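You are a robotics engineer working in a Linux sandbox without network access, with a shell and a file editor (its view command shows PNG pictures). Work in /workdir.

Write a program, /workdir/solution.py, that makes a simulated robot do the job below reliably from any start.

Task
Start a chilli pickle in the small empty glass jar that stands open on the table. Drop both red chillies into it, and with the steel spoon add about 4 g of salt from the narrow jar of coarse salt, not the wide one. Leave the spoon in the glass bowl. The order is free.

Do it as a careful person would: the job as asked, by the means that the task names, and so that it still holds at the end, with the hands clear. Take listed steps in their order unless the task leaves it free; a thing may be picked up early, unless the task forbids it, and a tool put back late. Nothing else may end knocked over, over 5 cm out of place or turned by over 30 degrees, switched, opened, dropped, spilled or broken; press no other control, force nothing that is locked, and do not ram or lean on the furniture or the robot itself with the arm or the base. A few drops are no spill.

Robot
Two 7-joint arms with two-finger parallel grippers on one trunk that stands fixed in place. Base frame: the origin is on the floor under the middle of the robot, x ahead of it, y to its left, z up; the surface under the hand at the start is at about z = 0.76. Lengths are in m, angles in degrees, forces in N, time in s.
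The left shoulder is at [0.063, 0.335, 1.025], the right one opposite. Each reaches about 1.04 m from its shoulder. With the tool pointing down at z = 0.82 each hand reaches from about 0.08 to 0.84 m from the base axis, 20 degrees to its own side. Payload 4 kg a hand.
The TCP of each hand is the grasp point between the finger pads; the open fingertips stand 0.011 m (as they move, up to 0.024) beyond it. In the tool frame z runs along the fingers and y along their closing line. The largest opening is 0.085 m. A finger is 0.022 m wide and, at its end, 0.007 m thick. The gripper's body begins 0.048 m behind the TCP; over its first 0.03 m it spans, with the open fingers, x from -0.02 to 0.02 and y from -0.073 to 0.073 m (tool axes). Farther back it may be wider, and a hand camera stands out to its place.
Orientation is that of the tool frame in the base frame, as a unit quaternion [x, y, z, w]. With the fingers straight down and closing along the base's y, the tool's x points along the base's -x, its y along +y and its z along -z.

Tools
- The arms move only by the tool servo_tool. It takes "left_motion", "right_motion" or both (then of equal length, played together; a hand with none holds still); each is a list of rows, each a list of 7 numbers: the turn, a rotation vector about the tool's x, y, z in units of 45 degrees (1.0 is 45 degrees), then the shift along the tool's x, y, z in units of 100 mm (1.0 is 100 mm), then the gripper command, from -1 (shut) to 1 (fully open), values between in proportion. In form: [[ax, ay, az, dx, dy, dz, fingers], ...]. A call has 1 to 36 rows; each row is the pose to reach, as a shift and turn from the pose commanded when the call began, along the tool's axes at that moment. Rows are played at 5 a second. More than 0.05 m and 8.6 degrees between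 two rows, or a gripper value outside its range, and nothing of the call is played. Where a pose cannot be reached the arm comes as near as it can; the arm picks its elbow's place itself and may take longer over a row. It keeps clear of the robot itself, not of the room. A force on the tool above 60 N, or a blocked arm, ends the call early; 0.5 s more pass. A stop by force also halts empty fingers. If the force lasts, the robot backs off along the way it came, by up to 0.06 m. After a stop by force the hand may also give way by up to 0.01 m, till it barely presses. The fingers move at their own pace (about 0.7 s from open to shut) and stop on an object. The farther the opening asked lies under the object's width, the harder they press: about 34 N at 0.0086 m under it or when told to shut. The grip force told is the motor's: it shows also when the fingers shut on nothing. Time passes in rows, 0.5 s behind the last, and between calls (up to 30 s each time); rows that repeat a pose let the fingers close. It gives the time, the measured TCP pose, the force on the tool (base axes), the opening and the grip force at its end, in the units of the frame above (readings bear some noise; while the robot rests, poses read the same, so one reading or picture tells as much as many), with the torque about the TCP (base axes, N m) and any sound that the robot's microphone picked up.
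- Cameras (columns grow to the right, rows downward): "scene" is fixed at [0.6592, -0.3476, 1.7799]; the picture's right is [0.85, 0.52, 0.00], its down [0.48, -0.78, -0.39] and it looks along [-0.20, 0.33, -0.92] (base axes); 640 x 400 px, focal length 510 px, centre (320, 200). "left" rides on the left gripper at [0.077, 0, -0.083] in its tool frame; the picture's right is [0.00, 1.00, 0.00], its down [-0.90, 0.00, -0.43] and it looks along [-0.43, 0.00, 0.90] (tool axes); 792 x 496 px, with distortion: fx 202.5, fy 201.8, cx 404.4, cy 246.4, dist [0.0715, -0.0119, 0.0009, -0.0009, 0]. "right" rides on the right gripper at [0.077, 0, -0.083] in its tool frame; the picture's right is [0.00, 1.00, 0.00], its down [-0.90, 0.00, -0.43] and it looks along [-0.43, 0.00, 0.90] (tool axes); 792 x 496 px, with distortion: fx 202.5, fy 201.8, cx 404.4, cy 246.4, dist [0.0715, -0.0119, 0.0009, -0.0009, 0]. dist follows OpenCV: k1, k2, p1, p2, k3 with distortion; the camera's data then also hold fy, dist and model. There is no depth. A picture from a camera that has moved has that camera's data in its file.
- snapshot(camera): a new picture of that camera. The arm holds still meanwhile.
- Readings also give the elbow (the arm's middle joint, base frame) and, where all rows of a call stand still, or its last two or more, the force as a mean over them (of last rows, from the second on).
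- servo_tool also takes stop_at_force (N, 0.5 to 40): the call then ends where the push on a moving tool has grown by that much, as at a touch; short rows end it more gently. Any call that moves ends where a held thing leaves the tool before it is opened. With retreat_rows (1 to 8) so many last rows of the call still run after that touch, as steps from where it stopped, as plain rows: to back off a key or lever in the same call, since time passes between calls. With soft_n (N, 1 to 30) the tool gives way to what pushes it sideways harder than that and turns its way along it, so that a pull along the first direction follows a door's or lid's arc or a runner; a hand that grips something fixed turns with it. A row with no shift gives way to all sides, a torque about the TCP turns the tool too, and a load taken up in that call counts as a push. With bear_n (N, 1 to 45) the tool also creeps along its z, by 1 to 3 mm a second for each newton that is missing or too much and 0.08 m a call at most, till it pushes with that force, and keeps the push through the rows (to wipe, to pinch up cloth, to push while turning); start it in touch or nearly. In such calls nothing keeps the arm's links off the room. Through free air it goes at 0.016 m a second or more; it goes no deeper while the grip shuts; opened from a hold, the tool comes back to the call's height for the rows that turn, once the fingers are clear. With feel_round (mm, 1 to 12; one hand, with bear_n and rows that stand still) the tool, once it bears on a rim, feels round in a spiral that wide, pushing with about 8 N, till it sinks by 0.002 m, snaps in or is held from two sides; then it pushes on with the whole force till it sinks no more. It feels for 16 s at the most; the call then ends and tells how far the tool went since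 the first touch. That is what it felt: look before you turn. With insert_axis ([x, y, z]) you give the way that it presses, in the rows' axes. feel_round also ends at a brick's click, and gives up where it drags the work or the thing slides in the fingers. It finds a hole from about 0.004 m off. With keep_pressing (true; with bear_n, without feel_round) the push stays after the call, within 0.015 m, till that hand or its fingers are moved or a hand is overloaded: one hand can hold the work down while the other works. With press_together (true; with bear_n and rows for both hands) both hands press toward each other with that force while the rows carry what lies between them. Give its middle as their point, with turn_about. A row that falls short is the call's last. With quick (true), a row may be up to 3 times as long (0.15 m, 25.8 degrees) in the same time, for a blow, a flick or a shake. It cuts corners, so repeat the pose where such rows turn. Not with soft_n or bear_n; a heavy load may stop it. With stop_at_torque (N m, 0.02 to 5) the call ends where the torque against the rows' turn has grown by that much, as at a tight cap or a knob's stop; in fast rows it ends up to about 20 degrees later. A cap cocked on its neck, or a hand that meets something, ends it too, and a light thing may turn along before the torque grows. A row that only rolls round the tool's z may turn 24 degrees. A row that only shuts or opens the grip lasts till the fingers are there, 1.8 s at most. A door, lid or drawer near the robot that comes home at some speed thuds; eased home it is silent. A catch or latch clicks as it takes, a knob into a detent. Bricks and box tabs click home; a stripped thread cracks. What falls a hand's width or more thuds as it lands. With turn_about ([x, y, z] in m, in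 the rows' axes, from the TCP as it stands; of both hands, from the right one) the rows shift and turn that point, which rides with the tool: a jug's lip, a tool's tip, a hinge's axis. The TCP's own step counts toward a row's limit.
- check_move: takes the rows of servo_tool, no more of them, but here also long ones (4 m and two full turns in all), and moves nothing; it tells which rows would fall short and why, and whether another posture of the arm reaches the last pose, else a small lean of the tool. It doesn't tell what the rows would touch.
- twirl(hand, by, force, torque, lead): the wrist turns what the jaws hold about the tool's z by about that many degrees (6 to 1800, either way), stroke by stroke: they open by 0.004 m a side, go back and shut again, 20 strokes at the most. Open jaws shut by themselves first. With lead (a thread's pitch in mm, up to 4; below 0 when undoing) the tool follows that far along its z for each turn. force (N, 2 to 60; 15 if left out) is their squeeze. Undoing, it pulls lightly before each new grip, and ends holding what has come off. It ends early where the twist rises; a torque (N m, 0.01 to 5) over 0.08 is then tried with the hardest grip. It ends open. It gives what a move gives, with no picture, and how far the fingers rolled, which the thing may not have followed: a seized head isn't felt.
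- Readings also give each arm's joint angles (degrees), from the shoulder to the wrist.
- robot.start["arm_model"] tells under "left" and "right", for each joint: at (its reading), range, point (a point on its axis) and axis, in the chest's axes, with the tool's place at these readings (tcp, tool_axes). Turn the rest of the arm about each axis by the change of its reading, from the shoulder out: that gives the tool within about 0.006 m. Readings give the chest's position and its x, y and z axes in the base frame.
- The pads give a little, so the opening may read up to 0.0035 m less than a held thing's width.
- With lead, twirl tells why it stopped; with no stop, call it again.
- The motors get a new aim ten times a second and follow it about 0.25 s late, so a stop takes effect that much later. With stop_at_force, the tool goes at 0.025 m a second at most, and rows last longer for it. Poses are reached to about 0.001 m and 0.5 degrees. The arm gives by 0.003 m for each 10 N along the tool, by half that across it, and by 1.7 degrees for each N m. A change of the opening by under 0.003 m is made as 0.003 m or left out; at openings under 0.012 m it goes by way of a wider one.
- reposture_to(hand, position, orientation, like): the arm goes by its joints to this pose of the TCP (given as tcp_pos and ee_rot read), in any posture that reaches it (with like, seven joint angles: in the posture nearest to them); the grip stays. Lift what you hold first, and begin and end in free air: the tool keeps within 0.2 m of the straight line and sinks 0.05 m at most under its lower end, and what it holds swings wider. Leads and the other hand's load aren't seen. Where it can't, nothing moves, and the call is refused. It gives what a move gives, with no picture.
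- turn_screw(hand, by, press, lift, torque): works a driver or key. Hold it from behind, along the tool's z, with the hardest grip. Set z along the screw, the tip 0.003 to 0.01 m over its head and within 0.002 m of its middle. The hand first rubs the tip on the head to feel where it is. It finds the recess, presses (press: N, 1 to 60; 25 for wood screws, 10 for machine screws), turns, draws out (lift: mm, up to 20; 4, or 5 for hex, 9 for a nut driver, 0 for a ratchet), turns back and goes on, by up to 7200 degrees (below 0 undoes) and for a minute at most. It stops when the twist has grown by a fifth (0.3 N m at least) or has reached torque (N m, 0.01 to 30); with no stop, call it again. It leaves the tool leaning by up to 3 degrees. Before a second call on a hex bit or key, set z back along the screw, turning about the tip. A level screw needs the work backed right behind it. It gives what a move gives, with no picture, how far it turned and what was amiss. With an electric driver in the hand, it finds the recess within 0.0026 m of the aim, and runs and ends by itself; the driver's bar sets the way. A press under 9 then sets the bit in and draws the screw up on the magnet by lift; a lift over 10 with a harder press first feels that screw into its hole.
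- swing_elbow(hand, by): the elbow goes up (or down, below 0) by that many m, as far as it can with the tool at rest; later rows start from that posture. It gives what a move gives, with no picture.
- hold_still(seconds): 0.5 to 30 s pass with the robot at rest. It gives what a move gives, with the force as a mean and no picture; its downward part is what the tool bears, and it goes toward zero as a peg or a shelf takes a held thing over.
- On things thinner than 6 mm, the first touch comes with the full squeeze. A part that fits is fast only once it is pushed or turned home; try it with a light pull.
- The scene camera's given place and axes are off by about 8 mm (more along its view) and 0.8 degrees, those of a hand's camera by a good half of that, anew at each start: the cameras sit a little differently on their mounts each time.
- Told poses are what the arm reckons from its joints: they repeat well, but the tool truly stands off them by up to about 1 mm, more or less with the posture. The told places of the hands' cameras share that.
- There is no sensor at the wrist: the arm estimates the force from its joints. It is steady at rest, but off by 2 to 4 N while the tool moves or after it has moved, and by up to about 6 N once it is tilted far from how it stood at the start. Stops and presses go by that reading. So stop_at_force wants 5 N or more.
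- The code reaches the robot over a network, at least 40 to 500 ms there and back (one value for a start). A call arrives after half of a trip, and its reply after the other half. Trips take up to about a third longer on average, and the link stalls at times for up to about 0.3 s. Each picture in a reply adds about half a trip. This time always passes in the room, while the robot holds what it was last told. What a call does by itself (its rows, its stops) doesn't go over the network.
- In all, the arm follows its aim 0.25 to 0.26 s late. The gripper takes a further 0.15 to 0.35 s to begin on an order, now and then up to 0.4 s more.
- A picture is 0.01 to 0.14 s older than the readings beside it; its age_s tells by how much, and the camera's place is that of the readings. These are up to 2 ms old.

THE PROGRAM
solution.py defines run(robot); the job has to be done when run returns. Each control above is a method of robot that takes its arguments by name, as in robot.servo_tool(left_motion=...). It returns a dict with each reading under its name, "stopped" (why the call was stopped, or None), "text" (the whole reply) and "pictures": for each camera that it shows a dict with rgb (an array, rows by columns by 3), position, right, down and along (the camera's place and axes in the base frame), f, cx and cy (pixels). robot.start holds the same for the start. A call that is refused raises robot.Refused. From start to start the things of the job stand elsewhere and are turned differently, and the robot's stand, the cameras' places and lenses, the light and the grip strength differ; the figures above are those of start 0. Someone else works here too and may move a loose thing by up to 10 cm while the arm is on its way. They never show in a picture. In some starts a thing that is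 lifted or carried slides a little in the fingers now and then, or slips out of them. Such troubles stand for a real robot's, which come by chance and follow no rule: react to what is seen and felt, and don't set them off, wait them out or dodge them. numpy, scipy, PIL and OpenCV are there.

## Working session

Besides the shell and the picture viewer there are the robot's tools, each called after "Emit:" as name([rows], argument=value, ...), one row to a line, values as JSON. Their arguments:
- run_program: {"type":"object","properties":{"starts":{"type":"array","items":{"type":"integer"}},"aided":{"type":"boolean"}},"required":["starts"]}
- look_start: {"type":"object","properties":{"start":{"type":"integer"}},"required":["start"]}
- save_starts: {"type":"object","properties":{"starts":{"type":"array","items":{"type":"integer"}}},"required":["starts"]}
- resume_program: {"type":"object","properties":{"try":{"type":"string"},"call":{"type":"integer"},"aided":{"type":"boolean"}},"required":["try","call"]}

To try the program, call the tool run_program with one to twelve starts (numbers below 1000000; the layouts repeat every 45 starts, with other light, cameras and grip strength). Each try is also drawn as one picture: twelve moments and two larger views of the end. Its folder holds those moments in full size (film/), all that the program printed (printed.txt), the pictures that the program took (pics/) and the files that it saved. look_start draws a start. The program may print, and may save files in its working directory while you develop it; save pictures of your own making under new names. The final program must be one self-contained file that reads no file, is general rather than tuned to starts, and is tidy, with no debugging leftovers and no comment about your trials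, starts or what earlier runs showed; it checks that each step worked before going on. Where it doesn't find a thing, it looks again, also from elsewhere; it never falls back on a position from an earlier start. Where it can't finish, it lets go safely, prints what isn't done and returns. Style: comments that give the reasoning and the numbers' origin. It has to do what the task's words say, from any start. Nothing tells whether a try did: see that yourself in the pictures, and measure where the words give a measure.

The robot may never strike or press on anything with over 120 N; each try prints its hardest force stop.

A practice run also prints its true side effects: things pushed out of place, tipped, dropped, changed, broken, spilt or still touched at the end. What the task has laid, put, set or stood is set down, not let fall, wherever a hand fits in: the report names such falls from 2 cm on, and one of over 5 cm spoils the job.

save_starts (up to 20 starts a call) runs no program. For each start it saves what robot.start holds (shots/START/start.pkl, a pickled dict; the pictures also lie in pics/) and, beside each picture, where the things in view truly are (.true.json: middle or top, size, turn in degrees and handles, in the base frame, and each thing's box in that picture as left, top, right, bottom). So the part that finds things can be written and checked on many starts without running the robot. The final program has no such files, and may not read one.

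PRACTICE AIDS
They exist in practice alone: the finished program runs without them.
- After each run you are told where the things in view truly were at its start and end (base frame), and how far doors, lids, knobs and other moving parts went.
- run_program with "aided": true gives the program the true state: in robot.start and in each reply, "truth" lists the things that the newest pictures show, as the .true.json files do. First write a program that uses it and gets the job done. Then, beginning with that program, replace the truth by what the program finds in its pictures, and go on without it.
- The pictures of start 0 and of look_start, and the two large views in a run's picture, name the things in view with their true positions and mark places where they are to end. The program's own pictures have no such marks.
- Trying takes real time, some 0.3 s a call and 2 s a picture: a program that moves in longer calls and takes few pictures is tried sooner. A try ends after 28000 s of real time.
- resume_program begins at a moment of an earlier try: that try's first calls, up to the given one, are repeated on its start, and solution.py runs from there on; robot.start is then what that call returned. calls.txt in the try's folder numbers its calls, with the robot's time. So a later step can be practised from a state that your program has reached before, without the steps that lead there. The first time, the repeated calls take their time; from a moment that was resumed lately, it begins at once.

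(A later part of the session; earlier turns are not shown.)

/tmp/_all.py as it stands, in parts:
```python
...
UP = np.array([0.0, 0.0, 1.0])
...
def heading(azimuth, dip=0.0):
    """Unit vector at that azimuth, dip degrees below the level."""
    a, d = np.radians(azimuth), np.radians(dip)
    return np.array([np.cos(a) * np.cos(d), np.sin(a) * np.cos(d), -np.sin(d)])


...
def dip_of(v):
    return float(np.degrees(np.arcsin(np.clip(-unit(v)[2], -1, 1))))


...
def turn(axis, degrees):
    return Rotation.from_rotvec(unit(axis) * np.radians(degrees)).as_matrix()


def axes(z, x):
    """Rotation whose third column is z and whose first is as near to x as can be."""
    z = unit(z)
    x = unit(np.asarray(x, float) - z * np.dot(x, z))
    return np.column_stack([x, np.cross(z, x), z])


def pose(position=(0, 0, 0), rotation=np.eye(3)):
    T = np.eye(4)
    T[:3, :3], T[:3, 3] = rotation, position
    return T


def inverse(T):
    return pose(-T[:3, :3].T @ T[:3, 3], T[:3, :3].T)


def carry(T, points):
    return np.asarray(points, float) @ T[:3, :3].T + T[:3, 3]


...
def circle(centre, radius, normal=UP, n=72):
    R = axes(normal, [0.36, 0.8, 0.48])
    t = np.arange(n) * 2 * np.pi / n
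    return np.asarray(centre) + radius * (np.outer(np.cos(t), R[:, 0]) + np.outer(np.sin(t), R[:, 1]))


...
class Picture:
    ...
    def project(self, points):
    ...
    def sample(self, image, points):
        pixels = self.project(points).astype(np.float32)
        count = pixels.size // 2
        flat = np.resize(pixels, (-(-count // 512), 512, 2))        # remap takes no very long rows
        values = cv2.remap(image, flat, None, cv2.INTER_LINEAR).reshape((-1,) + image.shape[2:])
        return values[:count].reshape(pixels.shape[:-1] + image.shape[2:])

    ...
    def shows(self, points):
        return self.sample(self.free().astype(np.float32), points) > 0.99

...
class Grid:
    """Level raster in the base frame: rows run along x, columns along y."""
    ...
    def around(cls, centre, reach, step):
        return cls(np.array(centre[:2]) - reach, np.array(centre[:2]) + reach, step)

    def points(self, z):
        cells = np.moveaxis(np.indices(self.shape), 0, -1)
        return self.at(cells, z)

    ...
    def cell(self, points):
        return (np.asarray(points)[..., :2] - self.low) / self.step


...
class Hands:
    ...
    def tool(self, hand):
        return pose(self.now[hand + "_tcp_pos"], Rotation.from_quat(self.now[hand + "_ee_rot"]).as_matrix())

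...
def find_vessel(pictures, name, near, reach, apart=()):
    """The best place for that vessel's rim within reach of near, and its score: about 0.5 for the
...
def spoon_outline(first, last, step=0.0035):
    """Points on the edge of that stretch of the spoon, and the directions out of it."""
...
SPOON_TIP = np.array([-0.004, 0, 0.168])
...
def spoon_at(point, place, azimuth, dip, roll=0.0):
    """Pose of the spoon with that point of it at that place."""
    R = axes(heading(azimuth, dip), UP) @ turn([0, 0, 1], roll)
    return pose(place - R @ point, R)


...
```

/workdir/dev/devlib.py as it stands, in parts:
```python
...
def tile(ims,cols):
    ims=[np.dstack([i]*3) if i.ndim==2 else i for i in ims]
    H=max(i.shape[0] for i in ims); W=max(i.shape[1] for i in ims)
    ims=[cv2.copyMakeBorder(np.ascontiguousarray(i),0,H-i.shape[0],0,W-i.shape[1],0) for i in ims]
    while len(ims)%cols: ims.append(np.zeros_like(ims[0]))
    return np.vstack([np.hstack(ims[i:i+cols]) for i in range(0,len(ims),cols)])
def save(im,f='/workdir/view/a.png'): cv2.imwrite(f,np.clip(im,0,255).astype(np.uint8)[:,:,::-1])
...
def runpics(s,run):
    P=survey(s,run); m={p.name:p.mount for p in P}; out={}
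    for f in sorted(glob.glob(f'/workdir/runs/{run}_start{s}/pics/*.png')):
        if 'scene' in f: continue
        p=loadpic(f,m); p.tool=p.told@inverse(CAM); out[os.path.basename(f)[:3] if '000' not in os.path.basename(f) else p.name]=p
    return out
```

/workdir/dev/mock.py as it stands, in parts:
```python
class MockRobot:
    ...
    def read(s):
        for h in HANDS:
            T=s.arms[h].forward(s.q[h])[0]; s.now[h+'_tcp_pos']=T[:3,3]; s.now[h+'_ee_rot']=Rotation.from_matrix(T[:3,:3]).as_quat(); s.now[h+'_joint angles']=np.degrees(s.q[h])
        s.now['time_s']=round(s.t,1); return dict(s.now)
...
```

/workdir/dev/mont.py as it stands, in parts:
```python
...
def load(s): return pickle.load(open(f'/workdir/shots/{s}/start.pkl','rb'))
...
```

View /workdir/view/a.png

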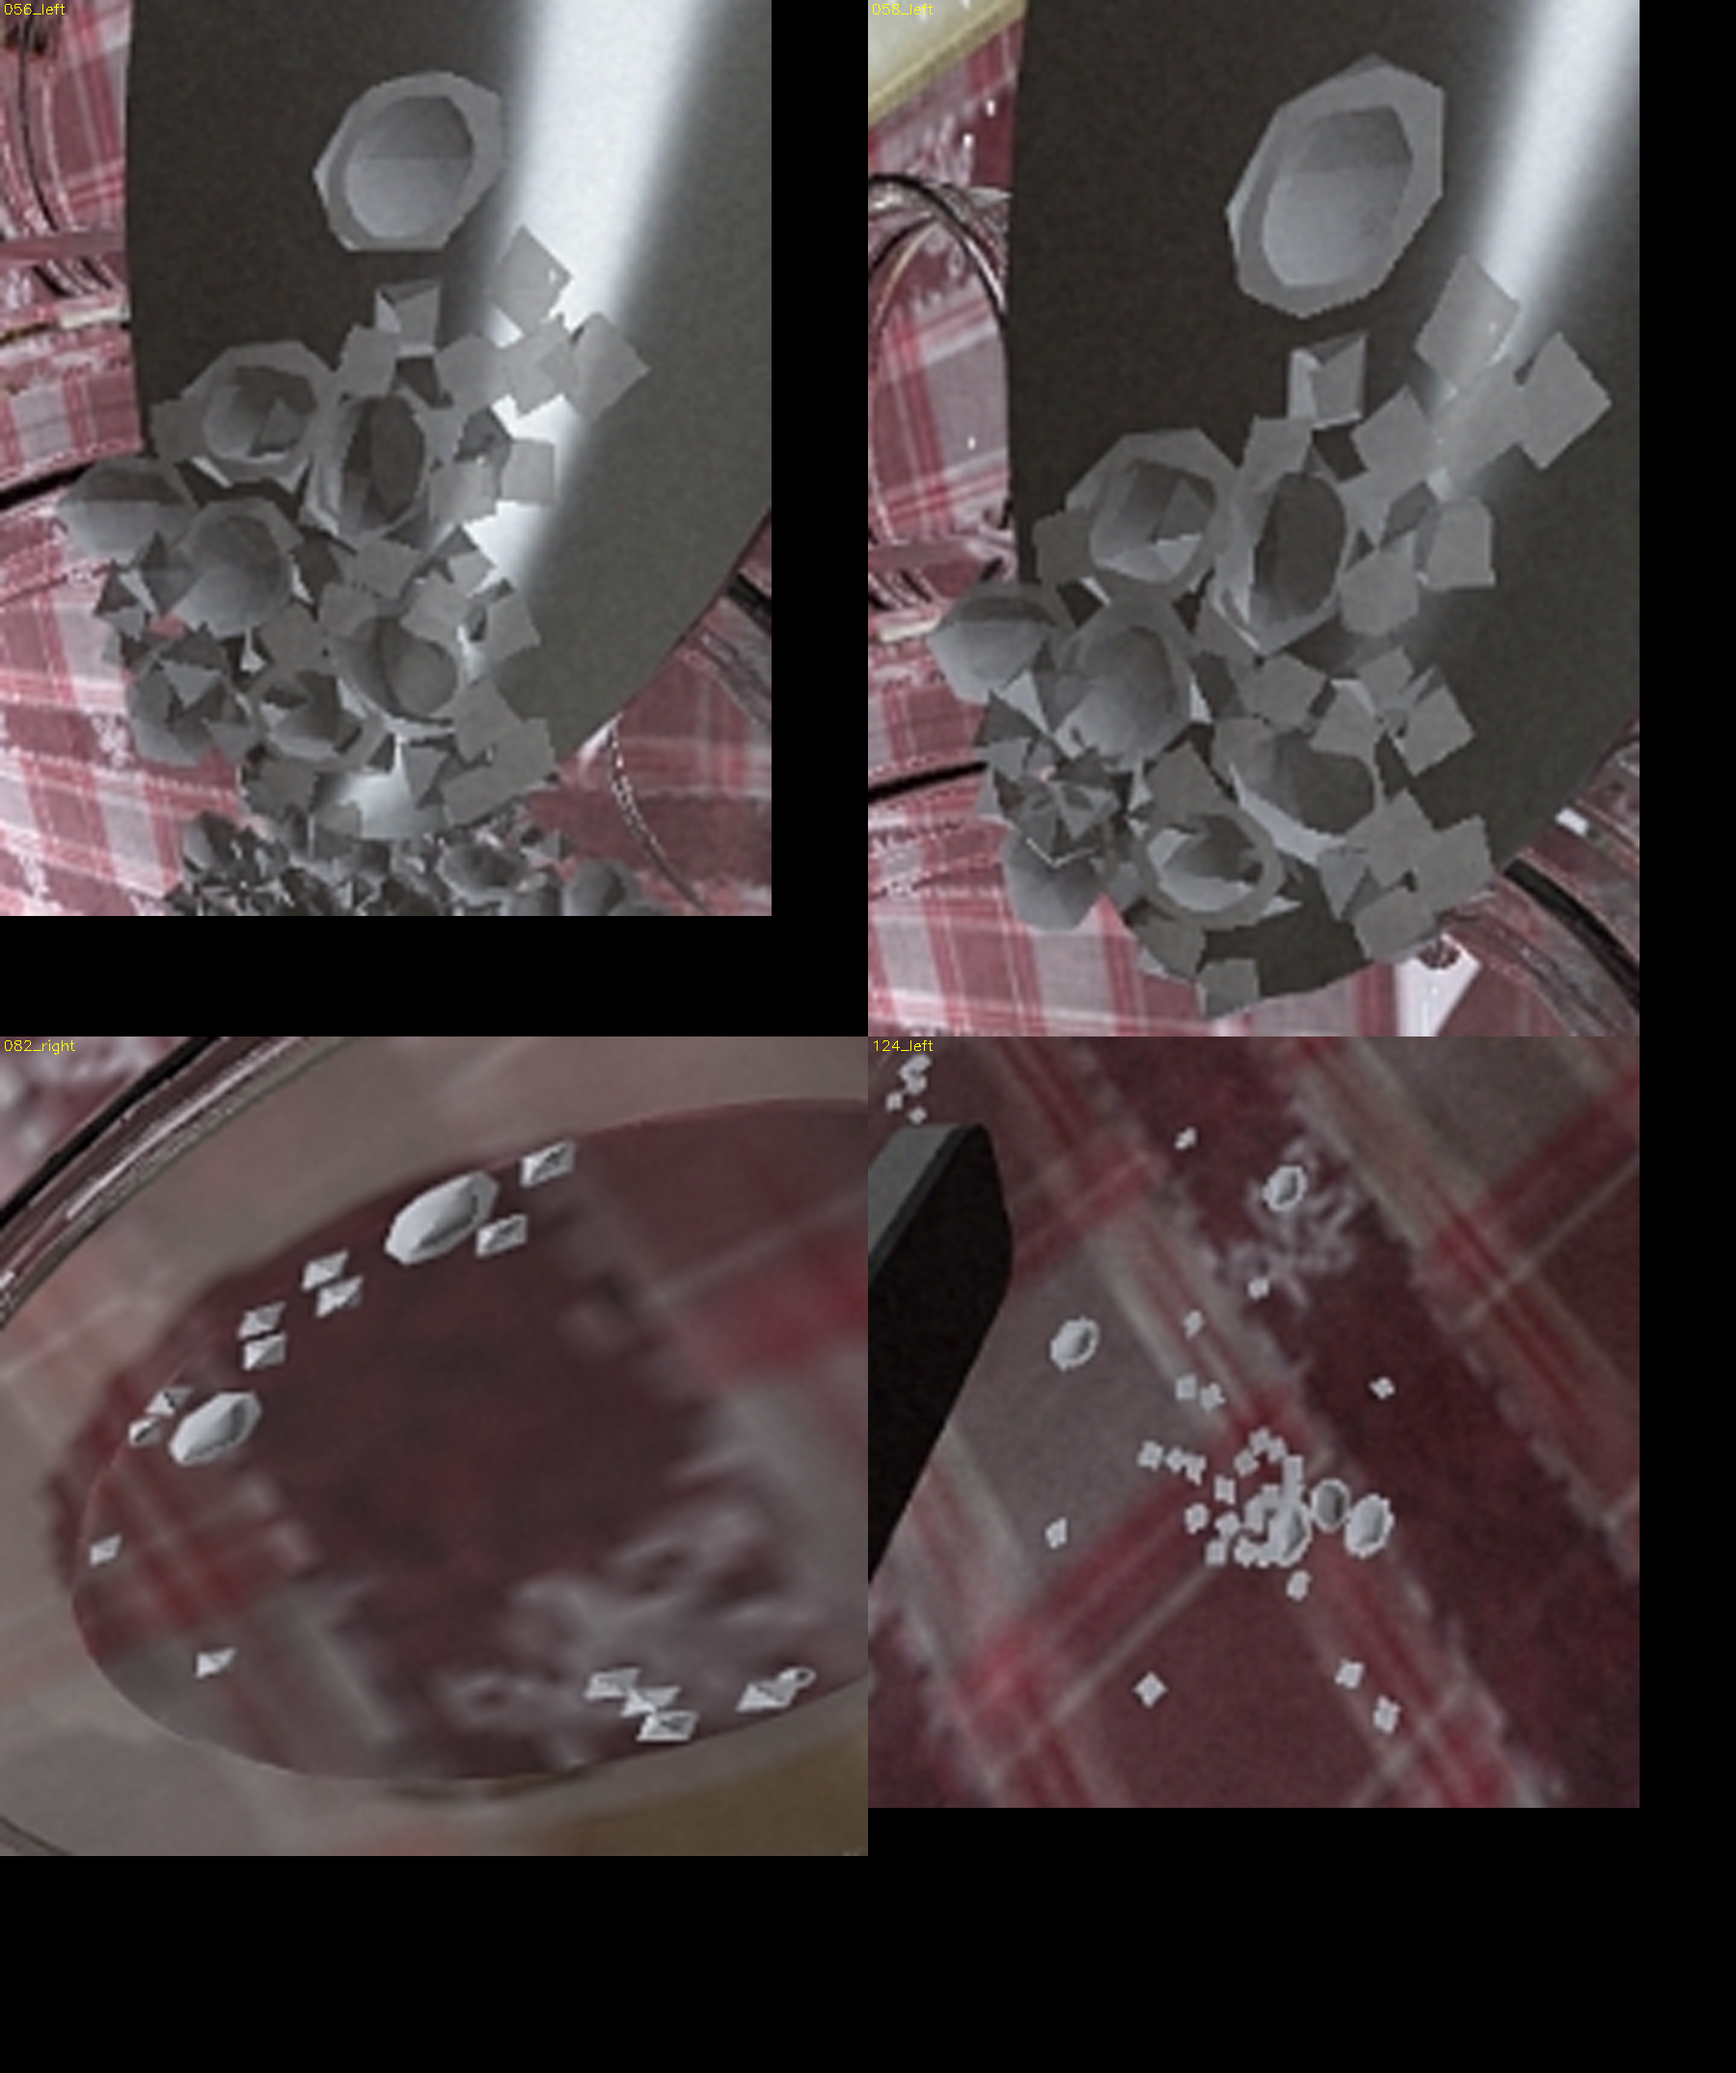

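```bash
cd /workdir && grep -rh -i "force" runs/*/printed.txt | cut -c1-400 | head -20; ls runs/008_start2 runs/008_start2/pics; python3 - <<'E'
import pickle
s=pickle.load(open('shots/1/start.pkl','rb'))
print({k:v for k,v in s.items() if k not in('pictures','arm_model','text')})
E
```

```text
dict_keys(['stopped', 'text', 'time_s', 'left_tcp_pos', 'left_ee_rot', 'left_contact_force', 'left_ft_torque', 'left_gripper_width', 'left_finger_force', 'left_joint angles', 'left_elbow', 'right_tcp_pos', 'right_ee_rot', 'right_contact_force', 'right_ft_torque', 'right_gripper_width', 'right_finger_force', 'right_joint angles', 'right_elbow', 'chest position', 'chest axes', 'truth', 'pictures', '
right_finger_force: 0.0
left_contact_force: [-2.0, -0.2, 1.1]
left_finger_force: 0.0
right_contact_force: [0.4, -0.3, -0.7]
right_finger_force: 0.0
right_finger_force: 0.1
left_contact_force: [-2.6, 0.3, 0.5]
left_finger_force: 0.0
right_contact_force: [0.6, -0.3, -0.7]
right_finger_force: 0.1
left_contact_force: [-3.5, 1.7, 0.8]
left_finger_force: 0.1
right_contact_force: [0.3, 0.0, -0.5]
right_finger_force: 0.2
left_contact_force: [-2.7, 2.5, 1.7]
left_finger_force: 0.0
right_contact_force: [1.1, 2.1, -0.5]
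right_finger_force: 0.1
dict_keys(['stopped', 'text', 'time_s', 'left_tcp_pos', 'left_ee_rot', 'left_contact_force', 'left_ft_torque', 'left_gripper_width', 'left_finger_force', 'left_joint angles', 'left_elbow', 'right_tcp_pos', 'right_ee_rot', 'right_contact_force', 'right_ft_torque', 'right_gripper_width', 'right_finger_force', 'right_joint angles', 'right_elbow', "left joints allow a turn about the tool's z of", 'che
runs/008_start2:
calls.txt
film
film.png
pics
printed.txt
solution.py

runs/008_start2/pics:
041_left.json
041_left.png
046_left.json
046_left.png
050_left.json
050_left.png
053_left.json
053_left.png
055_left.json
055_left.png
058_left.json
058_left.png
059_right.json
059_right.png
{'stopped': None, 'time_s': 0.0, 'left_tcp_pos': [0.3529, 0.1299, 1.163], 'left_ee_rot': [0.0, 1.0, 0.0, 0.0], 'left_contact_force': [0.0, 0.0, 0.0], 'left_ft_torque': [0.0, 0.0, 0.0], 'left_gripper_width': 0.0853, 'left_finger_force': 0.1, 'left_joint angles': [32.4, 5.8, -2.0, 79.0, 0.2, 95.3, 145.7], 'left_elbow': [0.098, 0.3119, 1.4428], 'right_tcp_pos': [0.4371, -0.1415, 1.12], 'right_ee_rot': [0.001, 1.0, 0.001, 0.0], 'right_contact_force': [0.0, 0.0, 0.0], 'right_ft_torque': [0.0, 0.0, 0.0], 'right_gripper_width': 0.0853, 'right_finger_force': 0.0, 'right_joint angles': [7.4, 16.8, -27.1, 74.9, 7.5, 90.0, 146.4], 'right_elbow': [0.1779, -0.321, 1.428], 'chest position': [-0.0001, 0.0001, 1.025], 'chest axes': [[1.0, -0.0002, 0.0], [0.0002, 1.0, 0.0], [0.0, 0.0, 1.0]]}
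```

```bash
cd /workdir && cat > /tmp/a.py <<'E'
exec(open('/workdir/dev/devlib.py').read())
Q=runpics(6,'011')
ims=[]
for k,c in (('082',(0.785,-0.034)),('122',(0.749,-0.066))):
    p=Q[k]; p.opening=0.013 if k=='082' else .085
    pl,sc=find_vessel([p],'empty jar',np.array(c),0.03); print(k,pl,sc,p.eye, dip_of(p.tool[:3,2]))
    for z in (0.878,0.768):
        g=Grid.around(pl,0.055,0.00016); im=p.sample(p.rgb,g.points(z)).copy()
        for r in (0.03,0.035,0.04):
            for u in g.cell(circle(pl,r,n=36)): cv2.circle(im,(int(u[1]),int(u[0])),1,(0,255,0),-1)
        ims.append(im)
save(tile(ims,2))
E
python3 /tmp/a.py
```

```text
082 [ 0.79036766 -0.0308959   0.878     ] 0.555420994758606 [ 0.78712054 -0.03415728  0.99906129] 38.19071812922201
122 [ 0.76758987 -0.05321865  0.878     ] 0.64858078956604 [ 0.78955693 -0.03210344  1.01134119] 55.02913175892722
```

View /workdir/view/a.png

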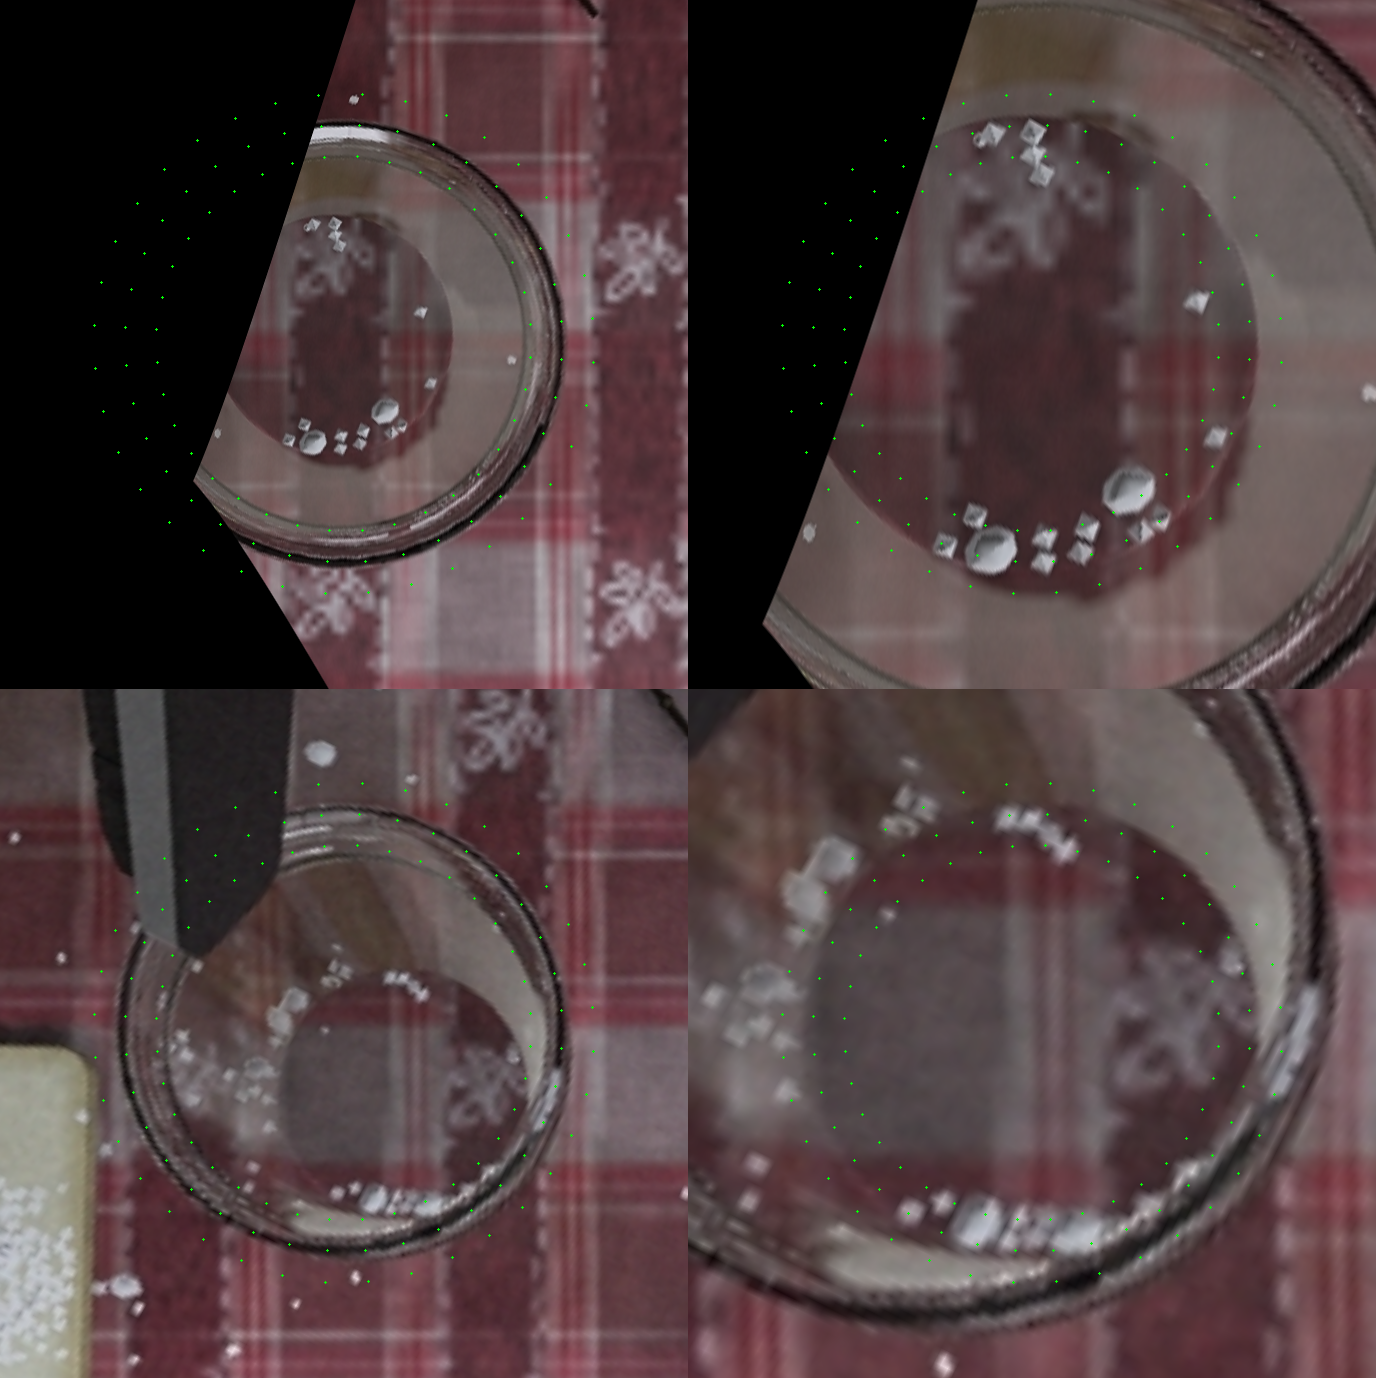

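```bash
cd /workdir && cat > /tmp/a.py <<'E'
exec(open('/workdir/dev/devlib.py').read())
edge,_=spoon_outline(0,1,0.001)
# bowl underside
u,v=np.meshgrid(np.linspace(-1,1,21),np.linspace(-1,1,21)); m=u*u+v*v<=1
under=np.column_stack([-0.004-0.0085*(1-u[m]**2-v[m]**2),0.0185*v[m],0.14+0.028*u[m]])
pts=np.vstack([edge,edge-[0.002,0,0],under])
def clear(T):
    P=carry(T,pts); r=np.hypot(P[:,0],P[:,1]); z=P[:,2]
    dr=np.maximum(np.maximum(0.0315-r,r-0.036),0); return np.hypot(dr,np.maximum(z,0)).min()
for ref in (0.146,0.150):
  for dip,rise in ((35,0),(35,-0.004),(40,-0.004),(40,-0.008),(45,-0.01),(30,0.004)):
    for fwd in (0,0.004):
        c=[clear(spoon_at(np.array([-0.004,0,ref]),np.array([fwd,0,rise]),0,dip,r)) for r in (0,30,60,90,110)]
        T=spoon_at(np.array([-0.004,0,ref]),np.array([fwd,0,rise]),0,dip,60)
        print(ref,dip,rise,fwd,np.round(np.array(c)*1000,1),'tip',carry(T,SPOON_TIP).round(3))
p=runpics(6,'011')['082']; p.opening=0.013; told=inverse(p.tool)@p.told
for dip in (10,15,20,25,30,35,40,45,50):
    row=[]
    for roll in (30,40,50,60,70,80,90,100):
        R=axes(heading(0,dip),UP)@turn([0,0,1],roll); T=pose(np.array([0,0,0.97])-R@[0.077,0,-0.083],R); p.told=T@told; p.mount=np.zeros(6)
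        ok=[r for r in np.arange(0.02,0.09,0.005) if p.shows(circle((0,0,0.768),r)).all()]
        row.append(int(1000*max(ok)) if ok else 0)
    print(dip,row)
p=runpics(6,'011')['056']; p.opening=0.075; print(p.project(p.eye-0.2*UP), dip_of(p.tool[:3,2]), p.eye)
E
python3 /tmp/a.py
```

```text
0.146 35 0 0 [11.4  6.6  4.2  3.8  4.2] tip [ 0.018  0.    -0.013]
0.146 35 0 0.004 [9.5 8.6 7.6 7.4 7.3] tip [ 0.022  0.    -0.013]
0.146 35 -0.004 0 [9.4 4.6 2.5 2.3 2.6] tip [ 0.018  0.    -0.017]
0.146 35 -0.004 0.004 [9.5 7.8 6.3 6.  6.4] tip [ 0.022  0.    -0.017]
0.146 40 -0.004 0 [10.4  5.9  3.8  3.4  3.8] tip [ 0.017  0.    -0.018]
0.146 40 -0.004 0.004 [10.6  9.1  7.5  7.2  7.6] tip [ 0.021  0.    -0.018]
0.146 40 -0.008 0 [8.7 4.5 2.7 2.4 2.8] tip [ 0.017  0.    -0.022]
0.146 40 -0.008 0.004 [10.6  7.9  6.5  6.3  6.6] tip [ 0.021  0.    -0.022]
0.146 45 -0.01 0 [9.2 5.3 3.6 3.3 3.7] tip [ 0.016  0.    -0.026]
0.146 45 -0.01 0.004 [11.7  8.7  7.4  7.2  7.6] tip [ 0.02   0.    -0.026]
0.146 30 0.004 0 [12.4  7.7  5.   4.6  5. ] tip [ 0.019  0.    -0.007]
0.146 30 0.004 0.004 [8.4 7.9 7.2 6.9 6.8] tip [ 0.023  0.    -0.007]
0.15 35 0 0 [11.2  5.6  2.6  2.   2.6] tip [ 0.015  0.    -0.01 ]
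0.15 35 0 0.004 [12.8  8.4  5.9  5.5  5.9] tip [ 0.019  0.    -0.01 ]
0.15 35 -0.004 0 [8.8 3.3 0.7 0.2 0.6] tip [ 0.015  0.    -0.014]
0.15 35 -0.004 0.004 [11.   6.3  4.   3.7  4.1] tip [ 0.019  0.    -0.014]
0.15 40 -0.004 0 [9.9 4.8 2.1 1.6 2.1] tip [ 0.014  0.    -0.016]
0.15 40 -0.004 0.004 [11.9  7.8  5.6  5.3  5.7] tip [ 0.018  0.    -0.016]
0.15 40 -0.008 0 [8.  2.9 0.4 0.2 0.5] tip [ 0.014  0.    -0.02 ]
0.15 40 -0.008 0.004 [10.3  6.2  4.2  3.9  4.3] tip [ 0.018  0.    -0.02 ]
0.15 45 -0.01 0 [8.4 3.7 1.4 1.  1.5] tip [ 0.013  0.    -0.023]
0.15 45 -0.01 0.004 [10.7  7.1  5.2  4.9  5.3] tip [ 0.017  0.    -0.023]
0.15 30 0.004 0 [12.7  6.8  3.6  3.   3.6] tip [ 0.016  0.    -0.005]
0.15 30 0.004 0.004 [11.9  9.3  6.6  6.1  6.6] tip [ 0.02   0.    -0.005]
10 [0, 0, 0, 0, 0, 0, 0, 0]
15 [0, 0, 0, 0, 0, 0, 0, 0]
20 [0, 0, 0, 0, 0, 0, 0, 0]
25 [0, 0, 0, 20, 0, 0, 0, 0]
30 [0, 0, 0, 35, 0, 0, 0, 0]
35 [0, 0, 20, 50, 30, 20, 0, 0]
40 [0, 0, 30, 55, 50, 35, 20, 0]
45 [0, 20, 40, 60, 65, 50, 40, 30]
50 [0, 30, 50, 70, 80, 65, 55, 35]
[589.54449981 141.59277267] 51.41087727323725 [0.60980957 0.02464772 1.03507348]
```

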